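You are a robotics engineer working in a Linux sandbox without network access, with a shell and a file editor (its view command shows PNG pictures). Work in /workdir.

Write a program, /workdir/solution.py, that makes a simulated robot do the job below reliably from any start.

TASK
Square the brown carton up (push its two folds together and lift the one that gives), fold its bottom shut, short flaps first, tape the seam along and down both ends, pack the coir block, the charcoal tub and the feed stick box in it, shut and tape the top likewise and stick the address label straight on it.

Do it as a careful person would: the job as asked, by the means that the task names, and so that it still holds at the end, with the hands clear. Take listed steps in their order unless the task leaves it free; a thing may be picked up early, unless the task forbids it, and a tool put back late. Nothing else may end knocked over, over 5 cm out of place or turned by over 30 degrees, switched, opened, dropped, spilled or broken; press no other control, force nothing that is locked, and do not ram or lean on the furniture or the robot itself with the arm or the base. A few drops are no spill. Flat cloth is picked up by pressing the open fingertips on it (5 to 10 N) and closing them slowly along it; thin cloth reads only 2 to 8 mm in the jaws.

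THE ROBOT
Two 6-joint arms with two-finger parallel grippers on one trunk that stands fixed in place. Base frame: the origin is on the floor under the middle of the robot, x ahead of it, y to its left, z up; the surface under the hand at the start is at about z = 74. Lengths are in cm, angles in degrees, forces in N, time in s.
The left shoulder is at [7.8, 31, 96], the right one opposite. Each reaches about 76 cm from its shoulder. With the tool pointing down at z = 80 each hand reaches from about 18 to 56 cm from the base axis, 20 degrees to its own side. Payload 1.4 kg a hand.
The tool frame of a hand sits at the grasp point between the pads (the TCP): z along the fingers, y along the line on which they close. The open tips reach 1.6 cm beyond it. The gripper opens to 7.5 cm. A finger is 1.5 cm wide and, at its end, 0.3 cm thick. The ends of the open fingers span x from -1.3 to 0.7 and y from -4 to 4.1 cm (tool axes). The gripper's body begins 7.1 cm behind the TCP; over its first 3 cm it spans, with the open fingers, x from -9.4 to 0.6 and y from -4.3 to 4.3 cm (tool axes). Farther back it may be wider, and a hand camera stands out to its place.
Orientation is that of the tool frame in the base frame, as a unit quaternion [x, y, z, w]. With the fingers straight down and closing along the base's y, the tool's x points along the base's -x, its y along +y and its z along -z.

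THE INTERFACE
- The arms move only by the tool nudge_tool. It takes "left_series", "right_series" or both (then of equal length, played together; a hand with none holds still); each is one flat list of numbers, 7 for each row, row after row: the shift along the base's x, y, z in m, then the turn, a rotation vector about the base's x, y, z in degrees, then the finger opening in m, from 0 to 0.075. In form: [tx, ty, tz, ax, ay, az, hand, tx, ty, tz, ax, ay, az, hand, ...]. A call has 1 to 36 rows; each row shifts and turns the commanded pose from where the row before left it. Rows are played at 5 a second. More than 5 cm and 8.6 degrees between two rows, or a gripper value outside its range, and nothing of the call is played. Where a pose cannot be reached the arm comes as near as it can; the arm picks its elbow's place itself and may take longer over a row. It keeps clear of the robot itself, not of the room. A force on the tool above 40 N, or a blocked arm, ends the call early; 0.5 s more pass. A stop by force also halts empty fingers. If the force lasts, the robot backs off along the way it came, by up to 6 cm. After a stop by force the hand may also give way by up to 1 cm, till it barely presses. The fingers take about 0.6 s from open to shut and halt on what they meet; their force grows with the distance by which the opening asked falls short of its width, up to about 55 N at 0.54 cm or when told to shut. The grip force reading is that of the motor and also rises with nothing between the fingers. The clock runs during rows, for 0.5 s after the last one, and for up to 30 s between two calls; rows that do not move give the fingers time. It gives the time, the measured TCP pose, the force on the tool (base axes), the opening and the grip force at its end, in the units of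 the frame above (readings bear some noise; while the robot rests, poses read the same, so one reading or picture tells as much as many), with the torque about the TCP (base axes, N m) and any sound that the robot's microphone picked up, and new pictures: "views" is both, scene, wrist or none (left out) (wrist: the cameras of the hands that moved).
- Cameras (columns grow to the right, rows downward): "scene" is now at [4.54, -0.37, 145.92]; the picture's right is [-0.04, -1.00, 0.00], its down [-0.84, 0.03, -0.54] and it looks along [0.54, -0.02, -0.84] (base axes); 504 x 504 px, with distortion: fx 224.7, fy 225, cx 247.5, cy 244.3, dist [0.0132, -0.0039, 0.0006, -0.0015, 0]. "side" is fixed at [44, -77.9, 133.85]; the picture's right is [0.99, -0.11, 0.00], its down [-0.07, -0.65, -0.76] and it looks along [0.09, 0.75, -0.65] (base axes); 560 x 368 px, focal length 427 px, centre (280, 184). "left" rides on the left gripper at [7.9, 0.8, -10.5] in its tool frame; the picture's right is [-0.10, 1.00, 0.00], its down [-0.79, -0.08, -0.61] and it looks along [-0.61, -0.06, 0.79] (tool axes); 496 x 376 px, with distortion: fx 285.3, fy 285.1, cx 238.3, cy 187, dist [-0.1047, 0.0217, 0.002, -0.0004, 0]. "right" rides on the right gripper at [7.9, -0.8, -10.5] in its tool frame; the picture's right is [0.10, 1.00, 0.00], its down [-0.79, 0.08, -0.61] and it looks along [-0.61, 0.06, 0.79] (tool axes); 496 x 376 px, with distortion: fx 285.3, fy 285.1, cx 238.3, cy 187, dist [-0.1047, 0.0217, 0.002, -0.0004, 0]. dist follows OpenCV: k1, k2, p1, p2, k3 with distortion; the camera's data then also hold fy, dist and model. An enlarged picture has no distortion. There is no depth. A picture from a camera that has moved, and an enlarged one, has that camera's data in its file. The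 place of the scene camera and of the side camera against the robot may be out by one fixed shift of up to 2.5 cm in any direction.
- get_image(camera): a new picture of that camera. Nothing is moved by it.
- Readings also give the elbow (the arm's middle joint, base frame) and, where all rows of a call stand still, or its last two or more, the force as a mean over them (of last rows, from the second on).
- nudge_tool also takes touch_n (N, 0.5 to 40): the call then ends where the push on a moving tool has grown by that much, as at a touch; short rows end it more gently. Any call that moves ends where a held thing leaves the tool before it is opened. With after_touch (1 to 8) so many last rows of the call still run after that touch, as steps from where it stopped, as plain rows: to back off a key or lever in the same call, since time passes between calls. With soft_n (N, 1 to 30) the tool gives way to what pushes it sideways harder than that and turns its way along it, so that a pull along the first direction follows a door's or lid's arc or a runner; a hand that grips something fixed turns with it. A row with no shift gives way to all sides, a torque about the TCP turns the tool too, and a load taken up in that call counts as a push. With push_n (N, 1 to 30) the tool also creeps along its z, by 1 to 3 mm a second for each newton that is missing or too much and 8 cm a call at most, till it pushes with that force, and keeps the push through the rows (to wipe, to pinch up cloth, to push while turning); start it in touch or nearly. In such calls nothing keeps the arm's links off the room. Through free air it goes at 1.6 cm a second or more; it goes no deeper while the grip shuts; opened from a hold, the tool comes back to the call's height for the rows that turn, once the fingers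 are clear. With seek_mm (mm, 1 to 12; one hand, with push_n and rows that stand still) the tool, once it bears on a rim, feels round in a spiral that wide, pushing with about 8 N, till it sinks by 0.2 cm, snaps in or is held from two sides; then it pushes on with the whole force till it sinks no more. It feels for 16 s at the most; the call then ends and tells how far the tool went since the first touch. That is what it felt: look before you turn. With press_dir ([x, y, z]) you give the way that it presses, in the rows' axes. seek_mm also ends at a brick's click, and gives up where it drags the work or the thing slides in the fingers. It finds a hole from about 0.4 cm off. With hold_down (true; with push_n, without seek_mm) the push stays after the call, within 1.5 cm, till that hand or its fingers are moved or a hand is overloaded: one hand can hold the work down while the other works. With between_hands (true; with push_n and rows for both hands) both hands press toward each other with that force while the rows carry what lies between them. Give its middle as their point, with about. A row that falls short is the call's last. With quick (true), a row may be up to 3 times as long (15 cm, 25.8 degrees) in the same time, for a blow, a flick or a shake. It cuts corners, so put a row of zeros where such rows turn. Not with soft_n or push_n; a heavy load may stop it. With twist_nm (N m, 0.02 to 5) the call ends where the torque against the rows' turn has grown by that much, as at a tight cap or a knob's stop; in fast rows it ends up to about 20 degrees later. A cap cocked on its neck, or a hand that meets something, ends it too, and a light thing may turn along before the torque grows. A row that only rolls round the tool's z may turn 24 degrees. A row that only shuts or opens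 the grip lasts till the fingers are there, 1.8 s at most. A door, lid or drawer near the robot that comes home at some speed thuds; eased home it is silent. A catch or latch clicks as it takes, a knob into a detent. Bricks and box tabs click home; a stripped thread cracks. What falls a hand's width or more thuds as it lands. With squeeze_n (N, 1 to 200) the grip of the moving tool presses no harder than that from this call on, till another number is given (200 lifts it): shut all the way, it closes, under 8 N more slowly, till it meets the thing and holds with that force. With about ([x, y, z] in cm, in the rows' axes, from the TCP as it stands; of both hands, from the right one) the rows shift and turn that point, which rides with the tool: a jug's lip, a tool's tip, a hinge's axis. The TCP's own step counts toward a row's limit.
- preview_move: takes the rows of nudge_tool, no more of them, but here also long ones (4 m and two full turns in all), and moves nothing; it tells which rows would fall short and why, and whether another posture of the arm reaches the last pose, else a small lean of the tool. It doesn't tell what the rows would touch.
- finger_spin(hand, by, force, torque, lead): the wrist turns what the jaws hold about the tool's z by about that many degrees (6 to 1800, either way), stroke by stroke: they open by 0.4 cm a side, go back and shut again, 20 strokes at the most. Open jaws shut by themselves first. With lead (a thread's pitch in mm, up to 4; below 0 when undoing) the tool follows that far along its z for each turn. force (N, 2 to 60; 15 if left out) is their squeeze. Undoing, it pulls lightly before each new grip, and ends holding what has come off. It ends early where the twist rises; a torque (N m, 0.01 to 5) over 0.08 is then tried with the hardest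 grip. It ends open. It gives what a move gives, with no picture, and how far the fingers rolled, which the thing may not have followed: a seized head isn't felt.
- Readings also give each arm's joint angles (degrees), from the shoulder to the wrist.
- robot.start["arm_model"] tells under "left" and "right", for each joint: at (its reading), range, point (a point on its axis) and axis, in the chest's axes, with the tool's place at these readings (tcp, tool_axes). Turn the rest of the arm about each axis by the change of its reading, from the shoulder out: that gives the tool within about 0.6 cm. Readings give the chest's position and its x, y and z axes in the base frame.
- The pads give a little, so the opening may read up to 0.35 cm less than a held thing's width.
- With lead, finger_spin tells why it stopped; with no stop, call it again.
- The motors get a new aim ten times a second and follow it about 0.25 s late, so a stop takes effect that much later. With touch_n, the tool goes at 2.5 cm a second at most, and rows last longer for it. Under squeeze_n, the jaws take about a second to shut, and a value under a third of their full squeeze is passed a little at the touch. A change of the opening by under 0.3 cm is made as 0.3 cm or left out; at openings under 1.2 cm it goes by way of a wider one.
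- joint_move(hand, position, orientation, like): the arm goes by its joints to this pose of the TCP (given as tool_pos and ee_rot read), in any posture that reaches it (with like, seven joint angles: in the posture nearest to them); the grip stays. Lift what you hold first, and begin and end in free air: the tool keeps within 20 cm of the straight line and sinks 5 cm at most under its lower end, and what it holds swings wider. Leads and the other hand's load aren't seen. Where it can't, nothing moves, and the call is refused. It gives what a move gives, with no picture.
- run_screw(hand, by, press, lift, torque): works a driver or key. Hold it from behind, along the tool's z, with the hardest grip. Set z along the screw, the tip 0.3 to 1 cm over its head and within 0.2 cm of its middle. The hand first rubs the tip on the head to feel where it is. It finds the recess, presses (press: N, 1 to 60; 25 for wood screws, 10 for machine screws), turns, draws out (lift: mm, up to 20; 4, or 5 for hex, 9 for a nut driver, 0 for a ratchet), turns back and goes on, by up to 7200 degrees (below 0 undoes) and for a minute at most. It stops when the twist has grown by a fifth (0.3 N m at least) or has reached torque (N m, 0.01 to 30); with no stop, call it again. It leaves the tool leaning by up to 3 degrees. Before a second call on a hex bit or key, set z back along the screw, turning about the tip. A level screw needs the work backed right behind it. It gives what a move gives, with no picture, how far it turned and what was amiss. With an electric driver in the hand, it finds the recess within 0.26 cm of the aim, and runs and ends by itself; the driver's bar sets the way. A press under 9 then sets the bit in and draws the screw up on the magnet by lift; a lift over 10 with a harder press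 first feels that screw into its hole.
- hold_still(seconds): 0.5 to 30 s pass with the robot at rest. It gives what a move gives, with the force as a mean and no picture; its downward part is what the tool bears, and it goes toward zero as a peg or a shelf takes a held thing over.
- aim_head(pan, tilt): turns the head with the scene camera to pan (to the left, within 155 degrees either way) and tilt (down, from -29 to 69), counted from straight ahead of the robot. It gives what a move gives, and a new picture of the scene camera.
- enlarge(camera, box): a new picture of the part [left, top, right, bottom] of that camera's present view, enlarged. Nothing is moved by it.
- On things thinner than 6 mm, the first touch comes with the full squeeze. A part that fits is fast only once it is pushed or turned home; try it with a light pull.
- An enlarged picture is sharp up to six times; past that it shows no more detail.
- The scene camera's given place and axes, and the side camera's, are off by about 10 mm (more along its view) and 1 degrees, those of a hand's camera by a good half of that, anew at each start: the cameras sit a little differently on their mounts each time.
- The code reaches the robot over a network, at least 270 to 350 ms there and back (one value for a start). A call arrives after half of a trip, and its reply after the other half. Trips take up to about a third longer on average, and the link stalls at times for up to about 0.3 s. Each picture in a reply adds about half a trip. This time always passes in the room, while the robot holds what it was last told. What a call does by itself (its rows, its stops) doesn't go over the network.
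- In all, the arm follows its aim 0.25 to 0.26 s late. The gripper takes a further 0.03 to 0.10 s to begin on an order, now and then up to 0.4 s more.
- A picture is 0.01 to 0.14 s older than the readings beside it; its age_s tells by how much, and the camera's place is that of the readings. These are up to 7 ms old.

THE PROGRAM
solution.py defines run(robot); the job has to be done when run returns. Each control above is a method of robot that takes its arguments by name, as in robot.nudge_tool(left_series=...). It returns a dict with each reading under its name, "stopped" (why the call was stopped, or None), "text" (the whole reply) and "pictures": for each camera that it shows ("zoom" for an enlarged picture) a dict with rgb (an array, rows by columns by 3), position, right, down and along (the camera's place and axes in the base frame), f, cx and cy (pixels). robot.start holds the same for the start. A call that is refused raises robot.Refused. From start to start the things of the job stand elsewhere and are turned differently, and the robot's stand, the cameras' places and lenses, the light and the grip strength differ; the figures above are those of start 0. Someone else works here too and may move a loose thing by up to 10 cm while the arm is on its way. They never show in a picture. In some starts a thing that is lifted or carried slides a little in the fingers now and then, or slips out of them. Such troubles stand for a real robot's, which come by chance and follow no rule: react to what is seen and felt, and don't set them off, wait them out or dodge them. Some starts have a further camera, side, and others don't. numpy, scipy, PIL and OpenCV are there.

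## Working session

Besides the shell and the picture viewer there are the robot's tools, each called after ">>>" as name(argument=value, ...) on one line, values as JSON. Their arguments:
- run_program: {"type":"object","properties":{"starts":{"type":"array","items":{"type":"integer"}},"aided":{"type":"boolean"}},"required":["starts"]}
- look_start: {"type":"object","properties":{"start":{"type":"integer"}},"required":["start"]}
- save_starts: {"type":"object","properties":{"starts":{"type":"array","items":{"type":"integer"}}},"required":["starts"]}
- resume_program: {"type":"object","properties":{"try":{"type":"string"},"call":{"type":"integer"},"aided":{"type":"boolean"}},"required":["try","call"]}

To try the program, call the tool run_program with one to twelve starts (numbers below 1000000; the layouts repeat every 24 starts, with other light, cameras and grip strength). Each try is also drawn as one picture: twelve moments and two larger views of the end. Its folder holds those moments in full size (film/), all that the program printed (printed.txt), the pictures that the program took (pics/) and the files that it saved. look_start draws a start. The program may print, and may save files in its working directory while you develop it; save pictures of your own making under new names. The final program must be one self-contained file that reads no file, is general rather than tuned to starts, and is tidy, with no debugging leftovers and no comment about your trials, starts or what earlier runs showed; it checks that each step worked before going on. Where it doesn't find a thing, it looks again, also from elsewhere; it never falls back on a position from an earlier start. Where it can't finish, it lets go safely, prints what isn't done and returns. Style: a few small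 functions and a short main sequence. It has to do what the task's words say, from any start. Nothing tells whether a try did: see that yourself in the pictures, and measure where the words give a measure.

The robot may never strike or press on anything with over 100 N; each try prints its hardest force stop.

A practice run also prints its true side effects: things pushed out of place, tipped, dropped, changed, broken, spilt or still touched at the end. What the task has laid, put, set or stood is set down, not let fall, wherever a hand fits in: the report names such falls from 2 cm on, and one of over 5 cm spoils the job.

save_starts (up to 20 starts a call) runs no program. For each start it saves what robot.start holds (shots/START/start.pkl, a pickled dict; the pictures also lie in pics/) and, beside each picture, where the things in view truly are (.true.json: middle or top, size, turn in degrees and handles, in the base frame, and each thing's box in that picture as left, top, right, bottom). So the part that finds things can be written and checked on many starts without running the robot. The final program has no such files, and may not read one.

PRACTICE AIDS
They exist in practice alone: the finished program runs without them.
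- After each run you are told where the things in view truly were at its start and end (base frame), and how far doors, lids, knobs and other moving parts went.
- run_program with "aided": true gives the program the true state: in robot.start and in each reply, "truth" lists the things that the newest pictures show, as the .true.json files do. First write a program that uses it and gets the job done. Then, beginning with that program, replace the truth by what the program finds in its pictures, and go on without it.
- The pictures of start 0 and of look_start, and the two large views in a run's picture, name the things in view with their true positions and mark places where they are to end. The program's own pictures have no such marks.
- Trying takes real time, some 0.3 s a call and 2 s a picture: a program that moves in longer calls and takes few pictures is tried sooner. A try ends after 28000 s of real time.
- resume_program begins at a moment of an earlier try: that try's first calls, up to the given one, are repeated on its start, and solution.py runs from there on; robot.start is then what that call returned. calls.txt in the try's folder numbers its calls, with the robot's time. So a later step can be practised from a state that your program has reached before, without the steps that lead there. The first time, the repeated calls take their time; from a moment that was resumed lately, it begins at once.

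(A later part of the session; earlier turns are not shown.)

```bash
cd /workdir && cat src/d_cal.py src/e_plan.py src/f_carton.py src/g_job.py
```

```text
# ---------------------------------------------------------------- calibration on the flat carton

FLAT_MIDDLE = vec(0, -7.5, 1)
FLAT_CORNERS = np.array([(u, v, 0.8) for u in (-12.7, 12.7) for v in (-26, 11)])
FLAT_EDGES = Edges([edge for s in (-1, 1) for edge in (
    ((12.7 * s, -24.5, 1.25), (12.7 * s, -5, 1.25), (s, 0, 0)),
    ((12.7 * s, -3, 0.3), (12.7 * s, 10, 0.3), (s, 0, 0)),
    ((6 * s, 10.7, 0.5), (11.5 * s, 10.7, 0.5), Y),
    ((6 * s, -25.7, 1.2), (11.5 * s, -25.7, 1.2), -Y),
    ((0.3 * s, 11.1, 0.6), (4 * s, 11.1, 0.6), Y),
    ((0.3 * s, -26.1, 1.1), (4 * s, -26.1, 1.1), -Y))])
ARM_SPREAD = vec(1, 1.5, 1.5, 5, 3, 4, 2, 2, 1.5, 1, 1, 1, 0.5, 0.5, 0.5)
HEAD_SPREAD = vec(1.5, 1.5, 1.5, 1, 1, 1)


def looking_pose(hand, eye, target, fingers_side):
    """The tool pose that puts the hand's camera at eye, with the target just above the fingers."""
    down = tool_axes(target - eye, fingers_side)
    axes = np.column_stack([-down[:, 1], down[:, 0], down[:, 2]]) @ rot(X, -11)
    return Pose(eye, axes) @ hand_camera(hand).inverse()


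def lowest(pose):
    return (pose @ np.array([(0, 4, 2), (0, -4, 2), (10, 0, -10), (-10, 4, -7), (-10, -4, -7)]))[:, 2].min()


def survey_poses(rig, hand, middle, count):
    """Looking poses above the carton that differ as much as can be in the wrist's joints."""
    arm, options = rig.arms[hand], []
    for back in (-24, -14, -4, 4):
        for aside in (-22, -11, 0, 11, 22):
            for height in (26, 33):
                for side in range(0, 360, 30):
                    pose = looking_pose(hand, middle + vec(back, aside, height), middle, heading(side))
                    q, margin = arm.joints(pose)
                    if margin > 8 and lowest(pose) > TABLE + 13 and (pose @ hand_camera(hand)).pos[0] > 21 and q[1] > -25 and abs(q[4]) < 60:
                        options.append((q, pose))
    weight = vec(1, 0.5, 0.5, 1, 1, 0.5)
    chosen = [min(options, key=lambda o: o[1].axes[2, 2] + abs(o[0][5]) / 300)]
    while len(chosen) < count:
        chosen.append(max(options, key=lambda o: min(norm((o[0] - c[0]) * weight) for c in chosen)))
    ordered = chosen[:1]
    while len(ordered) < count:
        left = [c for c in chosen if not any(c is o for o in ordered)]
        ordered.append(min(left, key=lambda c: norm(c[0] - ordered[-1][0])))
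    return [pose for _, pose in ordered]


class Survey:
    """Fits the errors of both arms and of the head to pictures of the flat carton."""

    def __init__(self, rig, carton):
        self.rig, self.matches = rig, []
        self.eye = np.array(rig.robot.start["pictures"]["scene"]["position"])
        self.start = vec(*carton.pos[:2], bearing(carton.axes[:, 0]))
        self.spread = np.concatenate([ARM_SPREAD, ARM_SPREAD, HEAD_SPREAD, (4, 4, 4)])
        self.values = np.zeros(len(self.spread))
        self.apply(self.values)

    def apply(self, values):
        for arm, errors in zip(self.rig.arms.values(), (values[:15], values[15:30])):
            arm.set_errors(errors)
        self.rig.head = Pose(values[30:33]) @ Pose().turned(from_rotvec(values[33:36]), self.eye)
        self.carton = level(*(self.start + values[36:]))

    def misfit(self, values):
        self.apply(values)
        parts = [values / self.spread]
        for hand, arm in self.rig.arms.items():
            for q in self.anchors(hand):
                parts.append((arm.pose_at(q).pos - tool_pose(hand, q).pos) / 0.7)
        for match in self.matches:
            self.rig.locate(match.view)
            pixels = match.misfit(self.carton) / match.scale
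            parts.append(0.25 * np.sign(pixels) * np.sqrt(np.log1p(pixels ** 2)))
        return np.concatenate(parts)

    @staticmethod
    def anchors(hand):
        """Postures with the hand straight down, where the readings place the fingertips well."""
        return [joints_for(hand, Pose((x, y * SIDE[hand], 80), DOWN))[0] for x, y in ((32, 32), (32, 8), (48, 20))]

    def solve(self):
        self.values = least_squares(self.misfit, self.values, x_scale=self.spread, max_nfev=12).x
        self.apply(self.values)

    def add(self, view, reach):
        """Takes a picture into the fit, if it shows enough of the carton's outline."""
        edges, own = FLAT_EDGES, np.zeros(6)
        pose = lambda x: Pose(x[:3]) @ self.carton.turned(from_rotvec(x[3:]), view.camera.pos)
        shift = best_shift(view, edges, self.carton, reach)
        for window in (18, 10, 5, 3):
            match = Match(view, edges, pose(own), window, shift)
            own = least_squares(lambda x: np.r_[match.misfit(pose(x)), x[:3] / 2, x[3:] / 4], own,
                                loss="cauchy", f_scale=window / 6).x
            shift = (0, 0)
        if (abs(match.misfit(pose(own))) < 1).sum() < 70:
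            return False
        self.matches.append(match)
        for match.scale in (20.0, 1.5):
            self.solve()
        return True


def find_mount(arm, views):
    """Where the hand's camera sits on its mount, from the fingertips in its pictures."""
    tips, view = fingertips([v.rgb for v in views]), copy.copy(views[0])

    def misfit(shift):
        view.camera = view.nominal + shift
        return (view.pixels([(0.6, -3.9, 1.6), (0.6, 3.9, 1.6)]) - tips).ravel()
    fit = least_squares(misfit, np.zeros(3))
    if abs(fit.fun).max() < 4 and norm(fit.x) < 3:
        arm.mount = fit.x



# ---------------------------------------------------------------- keeping clear of things

FINGER = np.array([(x, y, z, r) for xs, y, z, r in (
    ((0.45, -0.15), 0.1, 1.38, 0.22), ((0.35, -0.9), 0.15, 0.5, 0.33), ((0.3, -0.9, -2.1), 0.25, -0.6, 0.4),
    ((0.15, -1.6, -3.3), 0.45, -2, 0.55), ((-0.1, -2.6, -5), 0.8, -3.5, 0.8),
    ((-0.4, -3, -5.5, -8.2), 1.2, -5.2, 1.15)) for x in xs])
PALM = np.array([(x, y, -7.25, 1.15) for x in (-0.2, -3.1, -6, -8.9) for y in (-2.9, 0, 2.9)]
                + [(-4.4, 0, -10.5, 3.1), (-4.4, 0, -13.5, 3.1), (1, 0, -11, 1.6), (4.5, 0, -11.5, 1.6),
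                   (8.2, -1.3, -11.8, 2), (8.2, 1.3, -11.8, 2)])
LINK_RADII = vec(3.3, 3.3, 3.3, 4.1, 4.1, 4.3, 4, 4, 4, 4, 5, 4, 4, 4)
STAND = [(Pose((-3, 0, 70)), vec(17, 45, 19.3)), (Pose((0, 0, 120)), vec(5, 5, 32))]


def carried(pose, balls):
    return np.column_stack([pose @ balls[:, :3], balls[:, 3]])


def hand_balls(width):
    finger = FINGER + (0, width / 2, 0, 0)
    return np.vstack([finger, finger * (1, -1, 1, 1), PALM])


def link_balls(arm, q):
    shoulder, elbow, joint, centre, _ = arm_links(arm.hand, q + arm.offsets)
    motor = unit(cross(centre - joint, heading(q[0] + 90)))
    points = [centre + 6 * motor, centre + 3.5 * motor, (centre + joint) / 2 + 4.5 * motor, centre, (centre + joint) / 2,
              *np.linspace(joint, elbow, 6), *np.linspace(elbow, shoulder, 6)[1:4]]
    return np.column_stack([arm.base @ points, LINK_RADII])


def ball_gap(these, those):
    apart = np.linalg.norm(these[:, None, :3] - those[None, :, :3], axis=2)
    return (apart - these[:, 3:] - those[:, 3]).min()


class Boxes:
    """Obstacles, each a pose and its half sizes."""

    def __init__(self, boxes):
        self.pos = np.array([pose.pos for pose, _ in boxes])[:, None]
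        self.axes = np.array([pose.axes for pose, _ in boxes])
        self.half = np.array([half for _, half in boxes])[:, None]

    def gaps(self, balls):
        out = abs((balls[:, :3] - self.pos) @ self.axes) - self.half
        return (np.linalg.norm(np.maximum(out, 0), axis=2) + np.minimum(out.max(2), 0)).min(0) - balls[:, 3]


def tool_turns(max_tilt=90, step=15, about=-Z):
    """Tool axes that point within max_tilt of a direction, with the camera on every side."""
    frame = tool_axes(about, X if abs(about[0]) < 0.9 else Z)
    return [frame @ rot(heading(side), tilt) @ rot(Z, roll)
            for tilt in np.arange(0, max_tilt + 1, step)
            for side in np.linspace(0, 360, max(1, round(360 * sin(tilt) / step)), endpoint=False)
            for roll in np.arange(0, 360, 1.5 * step)]


def stopovers(first, last):
    """Joint angles to try on the way from one posture to another: none, then the arm raised, then any nearby."""
    inside = lambda q: np.clip(q, JOINT_LOW + 10, JOINT_HIGH - 10)
    yield first
    for lift in (10, 20, 30, 42):
        for q in (first, last):
            yield inside(q + vec(0, -1, 0, 1, 0, 0) * min(lift, q[1] + 15))
    random = np.random.default_rng(0)
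    for attempt in range(500):
        spread = vec(12, 12, 12, 18, 18, 18) * min(0.4 + attempt / 50, 2.5)
        yield inside(first + (last - first) * random.uniform(-0.1, 1.1) + spread * random.normal(size=6) - (0, 12, 0, -8, 0, 0))


class Space:
    """Knows what stands in the room, rates hand poses by the room they leave and finds ways between them."""

    def __init__(self, rig):
        self.rig, self.stand = rig, Boxes(STAND)
        self.things = {"table": [(Pose((90, 0, TABLE - 20)), vec(80, 120, 20))]}
        self.loads = {hand: np.zeros((0, 4)) for hand in SIDE}

    def boxes(self, without=(), more=()):
        return Boxes([box for name, boxes in self.things.items() if name not in without for box in boxes] + list(more))

    def balls(self, hand, pose=None, width=None, q=None):
        pose = pose or self.rig.aim(hand)
        width = self.rig.width(hand) if width is None else width
        q = self.rig.arms[hand].joints(pose)[0] if q is None else q
        return np.vstack([carried(pose, np.vstack([hand_balls(width), self.loads[hand]])),
                          link_balls(self.rig.arms[hand], q)])

    def other(self, hand):
        return self.balls("left" if hand == "right" else "right")

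    def room(self, hand, pose, boxes, width=None, other=None, touch=None):
        """The least of the pose's margins, in cm; touch = (point, radius) marks the part that is meant to touch."""
        q, margin = self.rig.arms[hand].joints(pose)
        if margin < 0:
            return margin / 5
        balls = self.balls(hand, pose, width, q)
        gaps = boxes.gaps(balls)
        if touch is not None:
            gaps += 3 * np.clip(1.5 - np.linalg.norm(balls[:, :3] - touch[0], axis=1) / touch[1], 0, 1)
        apart = 9 if other is None else ball_gap(balls, other) - 1.5
        return min(margin / 5, gaps.min(), self.stand.gaps(balls[:-2]).min() - 1.5, apart)

    @staticmethod
    def best(options, rooms, what, cost=lambda option: 0, enough=2.0, least=0.2):
        """The option with the most room for its cost; rooms(option) yields its margins one by one."""
        chosen, top = None, -np.inf
        for option in sorted(options, key=cost):
            price, room = cost(option), enough
            if enough - price <= top:
                break
            for margin in rooms(option):
                room = min(room, margin)
                if room < least or room - price <= top:
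                    break
            else:
                chosen, top = option, room - price
        if chosen is None:
            raise Failed("found no way to " + what)
        return chosen

    def way(self, hand, goal, width=None):
        """A free way by the joints from where the hand is to the goal."""
        arm, start, boxes, other = self.rig.arms[hand], self.rig.aim(hand), self.boxes(), self.other(hand)
        room = lambda pose: self.room(hand, pose, boxes, width, other)
        ends = [(pose, room(pose)) for pose in (start, goal)]

        def leg(a, b):
            poses = [arm.pose_at(q) for q in np.linspace(a, b, int(abs(b - a).max() / 4) + 2)[1:]]
            needed = lambda pose: min(1.8, *(at - 0.15 + 0.12 * norm(pose.pos - end.pos) for end, at in ends))
            return poses if all(room(pose) >= needed(pose) for pose in poses[::-1]) else None

        first, last = arm.joints(start)[0], arm.joints(goal)[0]
        trees = [[(first, [])], [(last, [])]]
        for middle in stopovers(first, last):
            links = []
            for tree in trees:
                q, path = min(tree, key=lambda node: norm(node[0] - middle))
                links.append(leg(q, middle))
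                if links[-1]:
                    tree.append((middle, path + links[-1]))
            if all(links):
                return trees[0][-1][1] + trees[1][-1][1][-2::-1] + [goal]
        raise Failed("found no free way for the %s hand" % hand)

    def travel(self, hand, goal, width=None, speed=4.5, rest=0):
        """Takes the hand to the goal; its opening changes on the way, where there is the most room."""
        before = self.rig.width(hand)
        way = self.way(hand, goal, before if width is None else max(before, width))
        legs = [(way, width, rest)]
        if width is not None and abs(width - before) > 0.5:
            boxes = self.boxes()
            rooms = [min(4, boxes.gaps(self.balls(hand, pose)).min()) for pose in [self.rig.aim(hand)] + way[:-1]]
            split = int(np.argmax(rooms))
            legs = [(way[:split], None, 0), (way[split:], width, rest)]
        for poses, grip, rows in legs:
            if poses and not self.rig.move({hand: poses}, speed=speed, grip=grip, rest=rows):
                raise Failed("the %s arm was stopped on its way" % hand)

# ---------------------------------------------------------------- the carton

LENGTH, WIDTH, HEIGHT, CARD = 22.0, 15.0, 10.2, 0.3
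LONG, SHORT = ("front", "back"), ("left", "right")
BOTTOM, TOP = -1, 1
CUBE = np.array([(x, y, z) for x in (-1, 1) for y in (-1, 1) for z in (-1, 1)])


class Carton:
    """Its own x runs from bottom to top, y from the right wall to the left one, z from the front wall to the back."""

    def __init__(self, pose, angle=2.0, flaps=None):
        self.pose, self.angle = pose, angle
        self.flaps = dict(flaps or {(wall, end): 0.0 for wall in LONG + SHORT for end in (BOTTOM, TOP)})

    def changed(self, pose=None, angle=None, flaps=()):
        return Carton(pose or self.pose, self.angle if angle is None else angle, {**self.flaps, **dict(flaps)})

    def wall(self, name):
        """The middle of a wall's inner face, with x to the top and z outwards."""
        slant = WIDTH / 2 * vec(0, -cos(self.angle), sin(self.angle))
        across = vec(0, sin(self.angle), cos(self.angle))
        middle, out = {"front": (0 * Z, -Z), "back": (2 * slant, Z), "left": (slant + Y * LENGTH / 2, across),
                       "right": (slant - Y * LENGTH / 2, -across)}[name]
        return self.pose @ Pose(middle + Z * CARD, np.column_stack([X, cross(out, X), out]))

    def flap(self, name, end, angle=None):
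        """The middle of a flap's crease, with x along the flap to its free edge and z outwards."""
        angle = self.flaps[name, end] if angle is None else angle
        crease = HEIGHT / 2 - (0.4 if name in SHORT else 0)
        return self.wall(name) @ Pose(X * end * crease, rot(Z, 90 - 90 * end) @ rot(Y, angle))

    def panels(self):
        panels = {}
        for name, span, depth in [(name, LENGTH, 7.6) for name in LONG] + [(name, WIDTH, 7.5) for name in SHORT]:
            height = HEIGHT / 2 - (0.4 if name in SHORT else 0)
            panels[name] = self.wall(name) @ Pose(Z * CARD / 2), vec(height, span / 2, CARD / 2)
            for end in (BOTTOM, TOP):
                panels[name, end] = (self.flap(name, end) @ Pose((depth / 2, 0, CARD / 2)),
                                     vec(depth / 2, span / 2 - 0.35, CARD / 2))
        return panels

    def boxes(self, without=()):
        return [box for name, box in self.panels().items() if name not in without]

    def fold(self, side):
        """The left fold, which stays on the table, or the right one, which rises."""
        slant = WIDTH * vec(0, -cos(self.angle), sin(self.angle))
        return self.pose @ (Z * CARD + (Y * LENGTH / 2 if side == "left" else slant - Y * LENGTH / 2))


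    def corners(self):
        return np.vstack([pose @ (CUBE * half) for pose, half in self.boxes()])

    def middle(self):
        return (self.wall("front").pos + self.wall("back").pos) / 2

    def moved(self, x, y, yaw, tip, lift=0.0):
        """The carton with its middle over (x, y), tipped away from the robot by `tip` degrees and resting on the table."""
        turned = self.changed(Pose(axes=rot(Z, yaw) @ rot(Y, tip)))
        shift = vec(x, y, TABLE + lift) - vec(*turned.middle()[:2], turned.corners()[:, 2].min())
        return turned.changed(turned.pose + shift)

    def stance(self):
        """Where its middle is, how it is turned and how far it is tipped."""
        yaw = bearing(self.pose.axes[:, 1]) - 90
        up = rot(Z, -yaw) @ self.pose.axes[:, 2]
        return vec(*self.middle()[:2], yaw, wrap(np.degrees(np.arctan2(up[0], up[2])) - 135) + 135)


# ---------------------------------------------------------------- the job's state

PARK = {hand: Pose((24, 42 * side, 99), DOWN) for hand, side in SIDE.items()}


def other_hand(hand):
    return "left" if hand == "right" else "right"


def touching(point, axes, normal, width=SHUT):
    """The pose with these axes whose fingertips just touch the plane through a point."""
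    pose = placed(point, axes, TIP)
    balls = carried(pose, hand_balls(width)[:2 * len(FINGER)])
    return pose - normal * ((balls[:, :3] - point) @ normal - balls[:, 3]).min()


def drawn_back(pose, distance):
    return pose @ Pose(-Z * distance)


class Job:
    """The robot and what it knows of the things."""

    def __init__(self, robot):
        self.rig = Rig(robot)
        self.space = Space(self.rig)

    def expect(self, carton):
        self.carton = carton
        self.space.things["carton"] = carton.boxes()

    def around(self, carton, without=(), more=()):
        """The obstacles, with the carton as given."""
        return self.space.boxes(["carton"], carton.boxes(without) + list(more))

    def park(self, *hands):
        for hand in hands or SIDE:
            if self.rig.aim(hand).gap(PARK[hand])[0] > 3:
                self.space.travel(hand, PARK[hand])

    def press(self, hand, pose, force, at=TIP):
        return self.rig.arms[hand].pressing(pose, force, at)
```

```bash
cd /workdir && cat src/i_turn.py src/j_flaps.py src/l_pack.py
```

```text
# ---------------------------------------------------------------- turning the carton over

def flap_grip(carton, flap, depth, along, skew, side):
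    """The tool pose that pinches a flap at this depth from its crease, coming in its plane at a skew."""
    return carton.flap(*flap) @ Pose((depth, along, CARD / 2), tool_axes(-heading(skew), side * heading(skew + 90)))


def stand_up(job, flap, goal):
    """Raises the lying carton by its upper long flap until it stands on its far end at goal (x, y, yaw)."""
    rig, space, carton = job.rig, job.space, job.carton
    start = carton.stance()
    lying = 180 * round(start[3] / 180)
    far = ((carton.corners() - carton.middle()) @ heading(start[2])).max()

    def pivoted(tip, lift, bend):
        middle = vec(*goal[:2], 0) + heading(goal[2]) * (7.8 * sin(tip) - far * cos(tip) - 7.8)
        return vec(*middle[:2], goal[2], lying + tip, lift, bend)
    path = [carton.moved(*state[:5]).changed(flaps={flap: state[5]}) for state in (
        *np.linspace(vec(*start, 0, -25), pivoted(62, 0.7, -12), 8),
        pivoted(70, 0.3, -13), pivoted(80, 0, -13), pivoted(90, 0.1, -14), pivoted(90, 0, -4))]
    keys = [(path[k], job.around(path[k])) for k in (11, 0, 4, 7)]
    grip = lambda state, o: flap_grip(state, flap, 5.6, *o[1:])
    entry = lambda o: Pose(grip(carton, o).pos, grip(path[0], o).axes)

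    def rooms(o):
        yield space.room(o[0], drawn_back(entry(o), 6), space.boxes(), 5)
        yield space.room(o[0], drawn_back(grip(path[-1], o), 5), keys[0][1], 3)
        for state, boxes in keys:
            yield space.room(o[0], grip(state, o), boxes, 0.3, touch=(grip(state, o).pos, 7))
    options = product(SIDE, range(-8, 9, 4), range(-70, 71, 10), (1, -1))
    choice = space.best(options, rooms, "stand the carton up", lambda o: abs(o[1]) / 10 + abs(o[2]) / 100)
    hand = choice[0]
    job.park(other_hand(hand))
    space.travel(hand, drawn_back(entry(choice), 6), width=5)
    rig.move({hand: entry(choice)}, speed=1.5, rest=1)
    rig.move({hand: grip(path[0], choice)}, speed=0.5, grip=SHUT, rest=2)
    rig.move({hand: [grip(state, choice) for state in path[1:8]]}, speed=1.5)
    rig.move({hand: [grip(state, choice) for state in path[8:]]}, speed=0.8, rest=2)
    rig.set_grip(hand, 3)
    rig.move({hand: drawn_back(grip(path[-1], choice), 5)}, speed=1.5)
    job.expect(path[-1])
    see_carton(job)


def tip_over(job, goal):
    """Two fingertips take the carton by its end walls like a hinge and walk it over its far edge to goal (x, y, yaw)."""
    rig, space, carton = job.rig, job.space, job.carton
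    start = carton.stance()
    rest = 90 * round(start[3] / 90)
    hinge, balance = {90: (vec(-3.2, 0, 3.8), 37), 180: (vec(3.3, 0, 5.9), 42)}[rest]
    far, high = ((carton.corners() - carton.middle()) @ heading(start[2])).max(), carton.middle()[2] - TABLE

    def pivoted(tip, short=0.0):
        middle = vec(*goal[:2], 0) + heading(goal[2]) * (high * sin(tip) - far * cos(tip) - high - short)
        return vec(*middle[:2], goal[2], rest + tip)
    states = [*np.linspace(start, pivoted(balance - 4, 3), 8), pivoted(balance, 1.5),
              *(pivoted(tip) for tip in np.linspace(balance + 6, 90, 7))]
    path = [carton.moved(*state) for state in states]
    keys = [(k, job.around(path[k])) for k in (0, 15, 7, 4, 11)]

    def pose(hand, axes, k, gap=0):
        state, rolled = path[k], min(states[k][3] - rest, balance)
        out = state.pose.axes[:, 1] * SIDE[hand]
        point = state.pose @ hinge + out * (LENGTH / 2 + CARD + gap)
        return touching(point, rot(Z, states[k][2]) @ rot(Y, rolled) @ axes, out)
    turns = {}
    for hand, side in SIDE.items():
        rooms = lambda axes: (space.room(hand, pose(hand, axes, k, gap), boxes, SHUT,
                                         touch=(pose(hand, axes, k) @ TIP, 6)) for gap in (0, 2.5) for k, boxes in keys)
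        turns[hand] = space.best(tool_turns(75, 15, -Y * side), rooms, "clamp the carton",
                                 lambda axes: 2 + 2 * side * axes[1, 2])

    def clamp(steps, force, gap=0, **options):
        rig.move({hand: [job.press(hand, pose(hand, turns[hand], k, gap), -path[k].pose.axes[:, 1] * side * force)
                         for k in steps] for hand, side in SIDE.items()}, **options)
    for hand in SIDE:
        space.travel(hand, pose(hand, turns[hand], 0, 2.5), width=SHUT)
    clamp([0], 0, speed=0.8)
    clamp([0], 12, speed=0.6, rest=1)
    probe2(job,path[0])
    clamp(range(1, 5), 12, speed=1.2, rest=1)
    probe2(job,path[4])
    clamp(range(5, 9), 12, speed=1.2, rest=1)
    probe2(job,path[8])
    clamp(range(9, 12), 12, speed=1.2, rest=1)
    probe2(job,path[11])
    clamp(range(12, 16), 12, speed=1.2, rest=1)
    probe2(job,path[15])
    clamp([15], 0, speed=0.6)
    clamp([15], 0, 2.5, speed=1)
    job.expect(path[-1])
    see_carton(job)


# ---------------------------------------------------------------- folding the flaps

def crease(job, flap):
    """Pinches one flap and bends it inwards as far as the hand can follow."""
    rig, space, carton = job.rig, job.space, job.carton
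    long, start = flap[0] in LONG, carton.flaps[flap]
    angles = (82, 78, 74, 70) if long else (55, 50, 45, 40)
    alongs, skews = ((9.5, 8, 5, 0), range(-90, 91, 10)) if long else ((4, 2, 0, -2), range(-40, 41, 10))
    at = lambda angle: carton.changed(flaps={flap: angle})
    grip = lambda o, angle: flap_grip(at(angle), flap, 6, o[2] * np.sign(o[3]), *o[3:])
    others = job.around(carton, without=[flap])

    def rooms(o):
        for angle in np.linspace(o[1], start, 8):
            yield space.room(o[0], grip(o, angle), others, 0.3, touch=(grip(o, angle).pos, 2.5))
        yield Boxes([carton.panels()[flap]]).gaps(carried(grip(o, start), PALM)).min()
        for angle, back in product((start, 0.52 * o[1]), (4.5, 2)):
            yield space.room(o[0], drawn_back(grip(o, angle), back), others, 3) + 0.5
    choice = space.best(product(SIDE, angles, alongs, skews, (1, -1)), rooms, "fold a flap",
                        lambda o: (angles[0] - o[1]) / 20 + abs(o[3]) / 150, enough=1.5)
    hand, most = choice[:2]
    job.park(other_hand(hand))
    space.travel(hand, drawn_back(grip(choice, start), 4.5), width=3)
    rig.move({hand: grip(choice, start)}, speed=1.5)
    rig.set_grip(hand, SHUT)
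    rig.move({hand: [grip(choice, angle) for angle in np.linspace(start, most, 9)[1:]]}, speed=1.2, rest=2)
    rig.move({hand: [grip(choice, angle) for angle in np.linspace(most, 0.52 * most, 4)[1:]]}, speed=1.2)
    rig.set_grip(hand, 2)
    rig.move({hand: drawn_back(grip(choice, 0.52 * most), 4.5)}, speed=1.5)
    job.expect(at(0.5 * most))
    see_carton(job)


def push_flaps(job, walls, end):
    """Both hands push two facing flaps in at once, so that the carton stays where it is."""
    rig, space, carton = job.rig, job.space, job.carton
    if walls == LONG:
        walls = sorted(LONG, key=lambda wall: -carton.wall(wall).axes[0, 2])
    depth, aside, most = (6, 0, 116) if walls == SHORT else (5.3, 1.3, 97)
    flaps = {hand: (wall, end) for hand, wall in zip(SIDE, walls)}
    at = lambda angle: carton.changed(flaps={flap: angle for flap in flaps.values()})
    start, turns = min(carton.flaps[flap] for flap in flaps.values()), {}

    def tip(hand, angle, axes, gap=0):
        point = carton.flap(*flaps[hand], angle) @ vec(depth, 0, CARD + 0.25 + gap)
        return placed(point + carton.pose.axes[:, 1] * SIDE[hand] * aside, axes, TIP)
    for hand in SIDE:
        fence = Pose(carton.middle(), carton.pose.axes) @ Pose(-Y * SIDE[hand] * 10), vec(30, 10, 15)
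        keys = [(angle, job.around(at(angle), more=[fence])) for angle in np.linspace(most - 8, start, 5)]
        rooms = lambda axes: (space.room(hand, tip(hand, angle, axes), boxes, SHUT,
                                         touch=(tip(hand, angle, axes) @ TIP, 4)) for angle, boxes in keys)
        turns[hand] = space.best(tool_turns(72, 12), rooms, "push a flap in", lambda axes: 1 + axes[2, 2], 1.5)
    for hand in SIDE:
        space.travel(hand, tip(hand, start, turns[hand], 2), width=SHUT)
    for angles, speed in ((np.linspace(start, most, 14), 0.8), (np.linspace(most, 35, 6), 1.5)):
        rig.move({hand: [tip(hand, angle, turns[hand]) for angle in angles] for hand in SIDE}, speed=speed, rest=2)
        show(rig,'push'); see_carton(job)
    job.expect(at(0.55 * most))
    see_carton(job)


def overbend(job, flap, most=153):
    """Squeezes a short flap down against its own wall, so that it springs back to about level."""
    rig, space, carton = job.rig, job.space, job.carton
    up, out = carton.pose.axes[:, 0] * flap[1], carton.wall(flap[0]).axes[:, 2]
    across, depth, span = cross(up, out), 3.3, 5.3

    def way(o):
        """Down with the outer fingertip well clear of the wall, then in until it is beside it."""
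        _, tilt, lean, side, along = o
        axes = rot(across, lean) @ rot(out, tilt) @ tool_axes(-up, across * side)
        inner = TIP - Y * np.sign(axes[:, 1] @ out) * span / cos(lean) / 2
        passed = span * sin(lean) / cos(lean) - 1
        return [placed(carton.flap(*flap).pos + across * along - out * inward + up * height, axes, inner)
                for inward, height in (*zip(repeat(3.5), np.linspace(4.5, passed, 4)), (4.1, -1.6), (4.7, -depth))]
    others = job.around(carton, without=[flap, flap[0]])
    choice = space.best(product(SIDE, range(-40, 41, 8), range(0, 26, 5), (1, -1), (-4, -2, 0, 2, 4)),
                        lambda o: (space.room(o[0], pose, others, span) for pose in way(o)[::-1]),
                        "overbend a short flap", lambda o: abs(o[1]) / 80 + o[2] / 30 + abs(o[4]) / 10, enough=1.5)
    hand, lean, poses = choice[0], choice[2], way(choice)
    job.park(other_hand(hand))
    space.travel(hand, poses[0], width=span / cos(lean))
    rig.move({hand: poses}, speed=0.8, rest=1, touch_n=18)
    rig.set_grip(hand, ((depth * sin(180 - most) + CARD) / cos(180 - most) + CARD) / cos(lean))
    probe(job,hand)
    rig.set_grip(hand, span / cos(lean))
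    rig.move({hand: poses[::-1]}, speed=1.5)
    job.expect(carton.changed(flaps={flap: 90}))
    see_carton(job)


# ---------------------------------------------------------------- packing

COIR, FEED, TUB = "coir block", "feed stick box", "charcoal tub"
SIZES = {COIR: vec(10, 5.2, 3.6), FEED: vec(8.5, 4.8, 3), TUB: vec(5.2, 5.2, 5.6)}
# The hand only just fits into the carton, and the short flaps need room to be overbent.
# Per thing: the grasp's offset and tilt; where along the carton it goes in and ends; its place across.
PACKING = {COIR: (2.5, 15, 0, 0, 0.6), FEED: (-2.8, 20, 5.5, 6.6, -1.7), TUB: (0, 11, 2.6, 0.9, -1.6)}
FLOOR, RIM = 0.75, 17.8


def good_grip(name, along, tilt, lean=0):
    """The tool pose on one of the goods, its camera towards the thing's x and raised by the tilt."""
    return Pose((along, 0, SIZES[name][2] - 0.3), rot(X, lean) @ tool_axes(vec(sin(tilt), 0, -cos(tilt)), X))


def good_balls(name):
    radius = SIZES[name].min() / 2
    return np.array([(*(SIZES[name] / 2 - radius) * (x, y, z) + Z * SIZES[name][2] / 2, radius + 0.3)
                     for x in (-1, 0, 1) for y in (-1, 1) for z in (-1, 1)])


def like_poses(name, pose):
    return [pose @ Pose(axes=rot(Z, yaw)) for yaw in range(0, 360, 15 if name == TUB else 180)]


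def expect_good(job, name, pose):
    job.goods[name] = pose
    job.space.things[name] = [(pose + Z * SIZES[name][2] / 2, SIZES[name] / 2)]


def opening(name):
    return SIZES[name][1] + 2


def grasp_rooms(job, hand, name, pose):
    boxes = job.space.boxes([name])
    yield job.space.room(hand, pose, boxes, opening(name), touch=(pose.pos - Z * 2, 3.2))
    yield job.space.room(hand, pose + Z * 6, boxes, opening(name))


def take_good(job, hand, name, pose, grip):
    rig, space = job.rig, job.space
    job.park(other_hand(hand))
    space.travel(hand, pose @ grip + Z * 6, width=opening(name))
    rig.move({hand: pose @ grip}, speed=1.2, rest=1)
    rig.set_grip(hand, SHUT, squeeze_n=16)
    show(rig,'took',hand)
    del space.things[name]
    space.loads[hand] = carried(grip.inverse(), good_balls(name))
    rig.move({hand: pose @ grip + Z * 6}, speed=1.5)


def let_go(job, hand, width):
    job.rig.set_grip(hand, width, squeeze_n=200)
    job.space.loads[hand] = np.zeros((0, 4))


def bring_near(job, name):
    """Sets one of the goods down where the right hand can take it as packing needs."""
    space, grip, boxes = job.space, good_grip(name, *PACKING[name][:2]), job.space.boxes([name, "table"])
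    free = [level(x, y, yaw) for x in np.arange(job.edge + 7, 52, 3.5) for y in np.arange(-12, 14, 3.5)
            for yaw in range(0, 360, 30)]
    free = [place for place in free if boxes.gaps(carried(place, good_balls(name))).min() > 3.5
            and all(room > 1.8 for room in grasp_rooms(job, "right", name, place @ grip))]
    grasps = [(hand, pose, good_grip(name, 0, tilt, lean), abs(tilt + 10) / 60 + abs(lean) / 25)
              for hand, pose, tilt, lean in product(SIDE, like_poses(name, job.goods[name]), range(-55, 11, 8), (-14, 0, 14))]
    grasps = [(*o[:3], o[3] - min(1.5, *grasp_rooms(job, o[0], name, o[1] @ o[2]))) for o in grasps
              if all(room > 0.3 for room in grasp_rooms(job, o[0], name, o[1] @ o[2]))]
    places = [end for place in free[::1 + len(free) // 30] for end in like_poses(name, place)[::2 if name == TUB else 1]]
    (hand, pose, grip, _), place = space.best(
        product(sorted(grasps, key=lambda o: o[3])[:40], places), lambda o: grasp_rooms(job, o[0][0], name, o[1] @ o[0][2]),
        "bring the %s near" % name, lambda o: o[0][3] + norm(o[1].pos - o[0][1].pos) / 60, 1.5)
    take_good(job, hand, name, pose, grip)
    space.travel(hand, place @ grip + Z * 6, speed=3)
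    job.rig.move({hand: place @ grip + Z * (0.1 + 2 * abs(grip.axes[2, 1]))}, speed=0.8, rest=1)
    let_go(job, hand, opening(name))
    job.rig.move({hand: place @ grip + Z * 6}, speed=1.5)
    expect_good(job, name, place)
    job.park(hand)
    see_good(job, name)


def lean_inside(across, more=0):
    """Leans the hand so that its wrist motor keeps clear of the far flap."""
    return rot(Y, -3.5 * (across + 2.7) - more)


def way_in(carton, name, side, slant):
    """The thing's poses from above the flaps down to its place; side is the end that the hand's camera faces."""
    _, _, entry, end, across = PACKING[name]
    floor, (_, width, height) = level(*carton.stance()[:3]), SIZES[name]
    stops = [(entry, 0, RIM + 2, slant), (entry, 0, RIM - height, slant / 2), (entry, 0, RIM - height - 5, 0),
             (entry, across, FLOOR + 4.5, 0), (entry, across, FLOOR + 0.9, 0), (end, across, FLOOR + 0.6, 0),
             (end, across, FLOOR, 0)]
    return [floor @ placed(vec(a, s * side, z + height + abs(lean_inside(a, more)[0, 2]) * width / 2),
                           lean_inside(a, more) @ rot(Z, 90 * side), Z * height) for s, a, z, more in stops]


def push_aside(job, side):
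    """The shut fingers, still inside the carton, push the coir block against the far wall."""
    floor = level(*job.carton.stance()[:3])
    axes = rot(Z, 90 * side) @ good_grip(COIR, 0, 7).axes
    at = lambda across, height: floor @ Pose((across, 1.2 * side, FLOOR + height), lean_inside(across) @ axes)
    job.rig.move({"right": at(0, 6.5)}, speed=1.5)
    job.rig.set_grip("right", SHUT)
    job.rig.move({"right": [at(-3.6, 6.5), at(-3.6, 3), at(1.8, 3), at(0.3, 3.5), at(0, 6.5)]}, speed=1, touch_n=15)


def pack(job, name, side):
    rig, space, grip = job.rig, job.space, good_grip(name, *PACKING[name][:2])
    choose = lambda: space.best(like_poses(name, job.goods[name]), lambda pose: grasp_rooms(job, "right", name, pose @ grip),
                                "take the " + name, least=1.0)
    try:
        pose = choose()
    except Failed:
        bring_near(job, name)
        pose = choose()
    take_good(job, "right", name, pose, grip)
    see_carton(job)
    width, boxes = SIZES[name][1] + 0.9, space.boxes()
    slant = space.best(range(0, 41, 6), lambda slant: (space.room("right", pose @ grip, boxes, width)
                                                       for pose in way_in(job.carton, name, side, slant)[:2]),
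                       "pack the " + name, lambda slant: slant / 40, 1.2, -0.2)
    way = [pose @ grip for pose in way_in(job.carton, name, side, slant)]
    print('rooms',np.array([space.room("right", pose, boxes, width) for pose in way]))
    space.travel("right", way[0], speed=3, rest=1)
    rig.move({"right": way[1:]}, speed=1, rest=1, touch_n=15)
    show(rig,'in','right'); see_good(job,name)
    let_go(job, "right", width)
    rig.move({"right": way[-1] + Z * 2.5}, speed=1.5)
    if name == COIR:
        push_aside(job, side)
    rig.move({"right": way[2::-1]}, speed=1.5)
    job.park("right"); see_carton(job); see_good(job,name)
```

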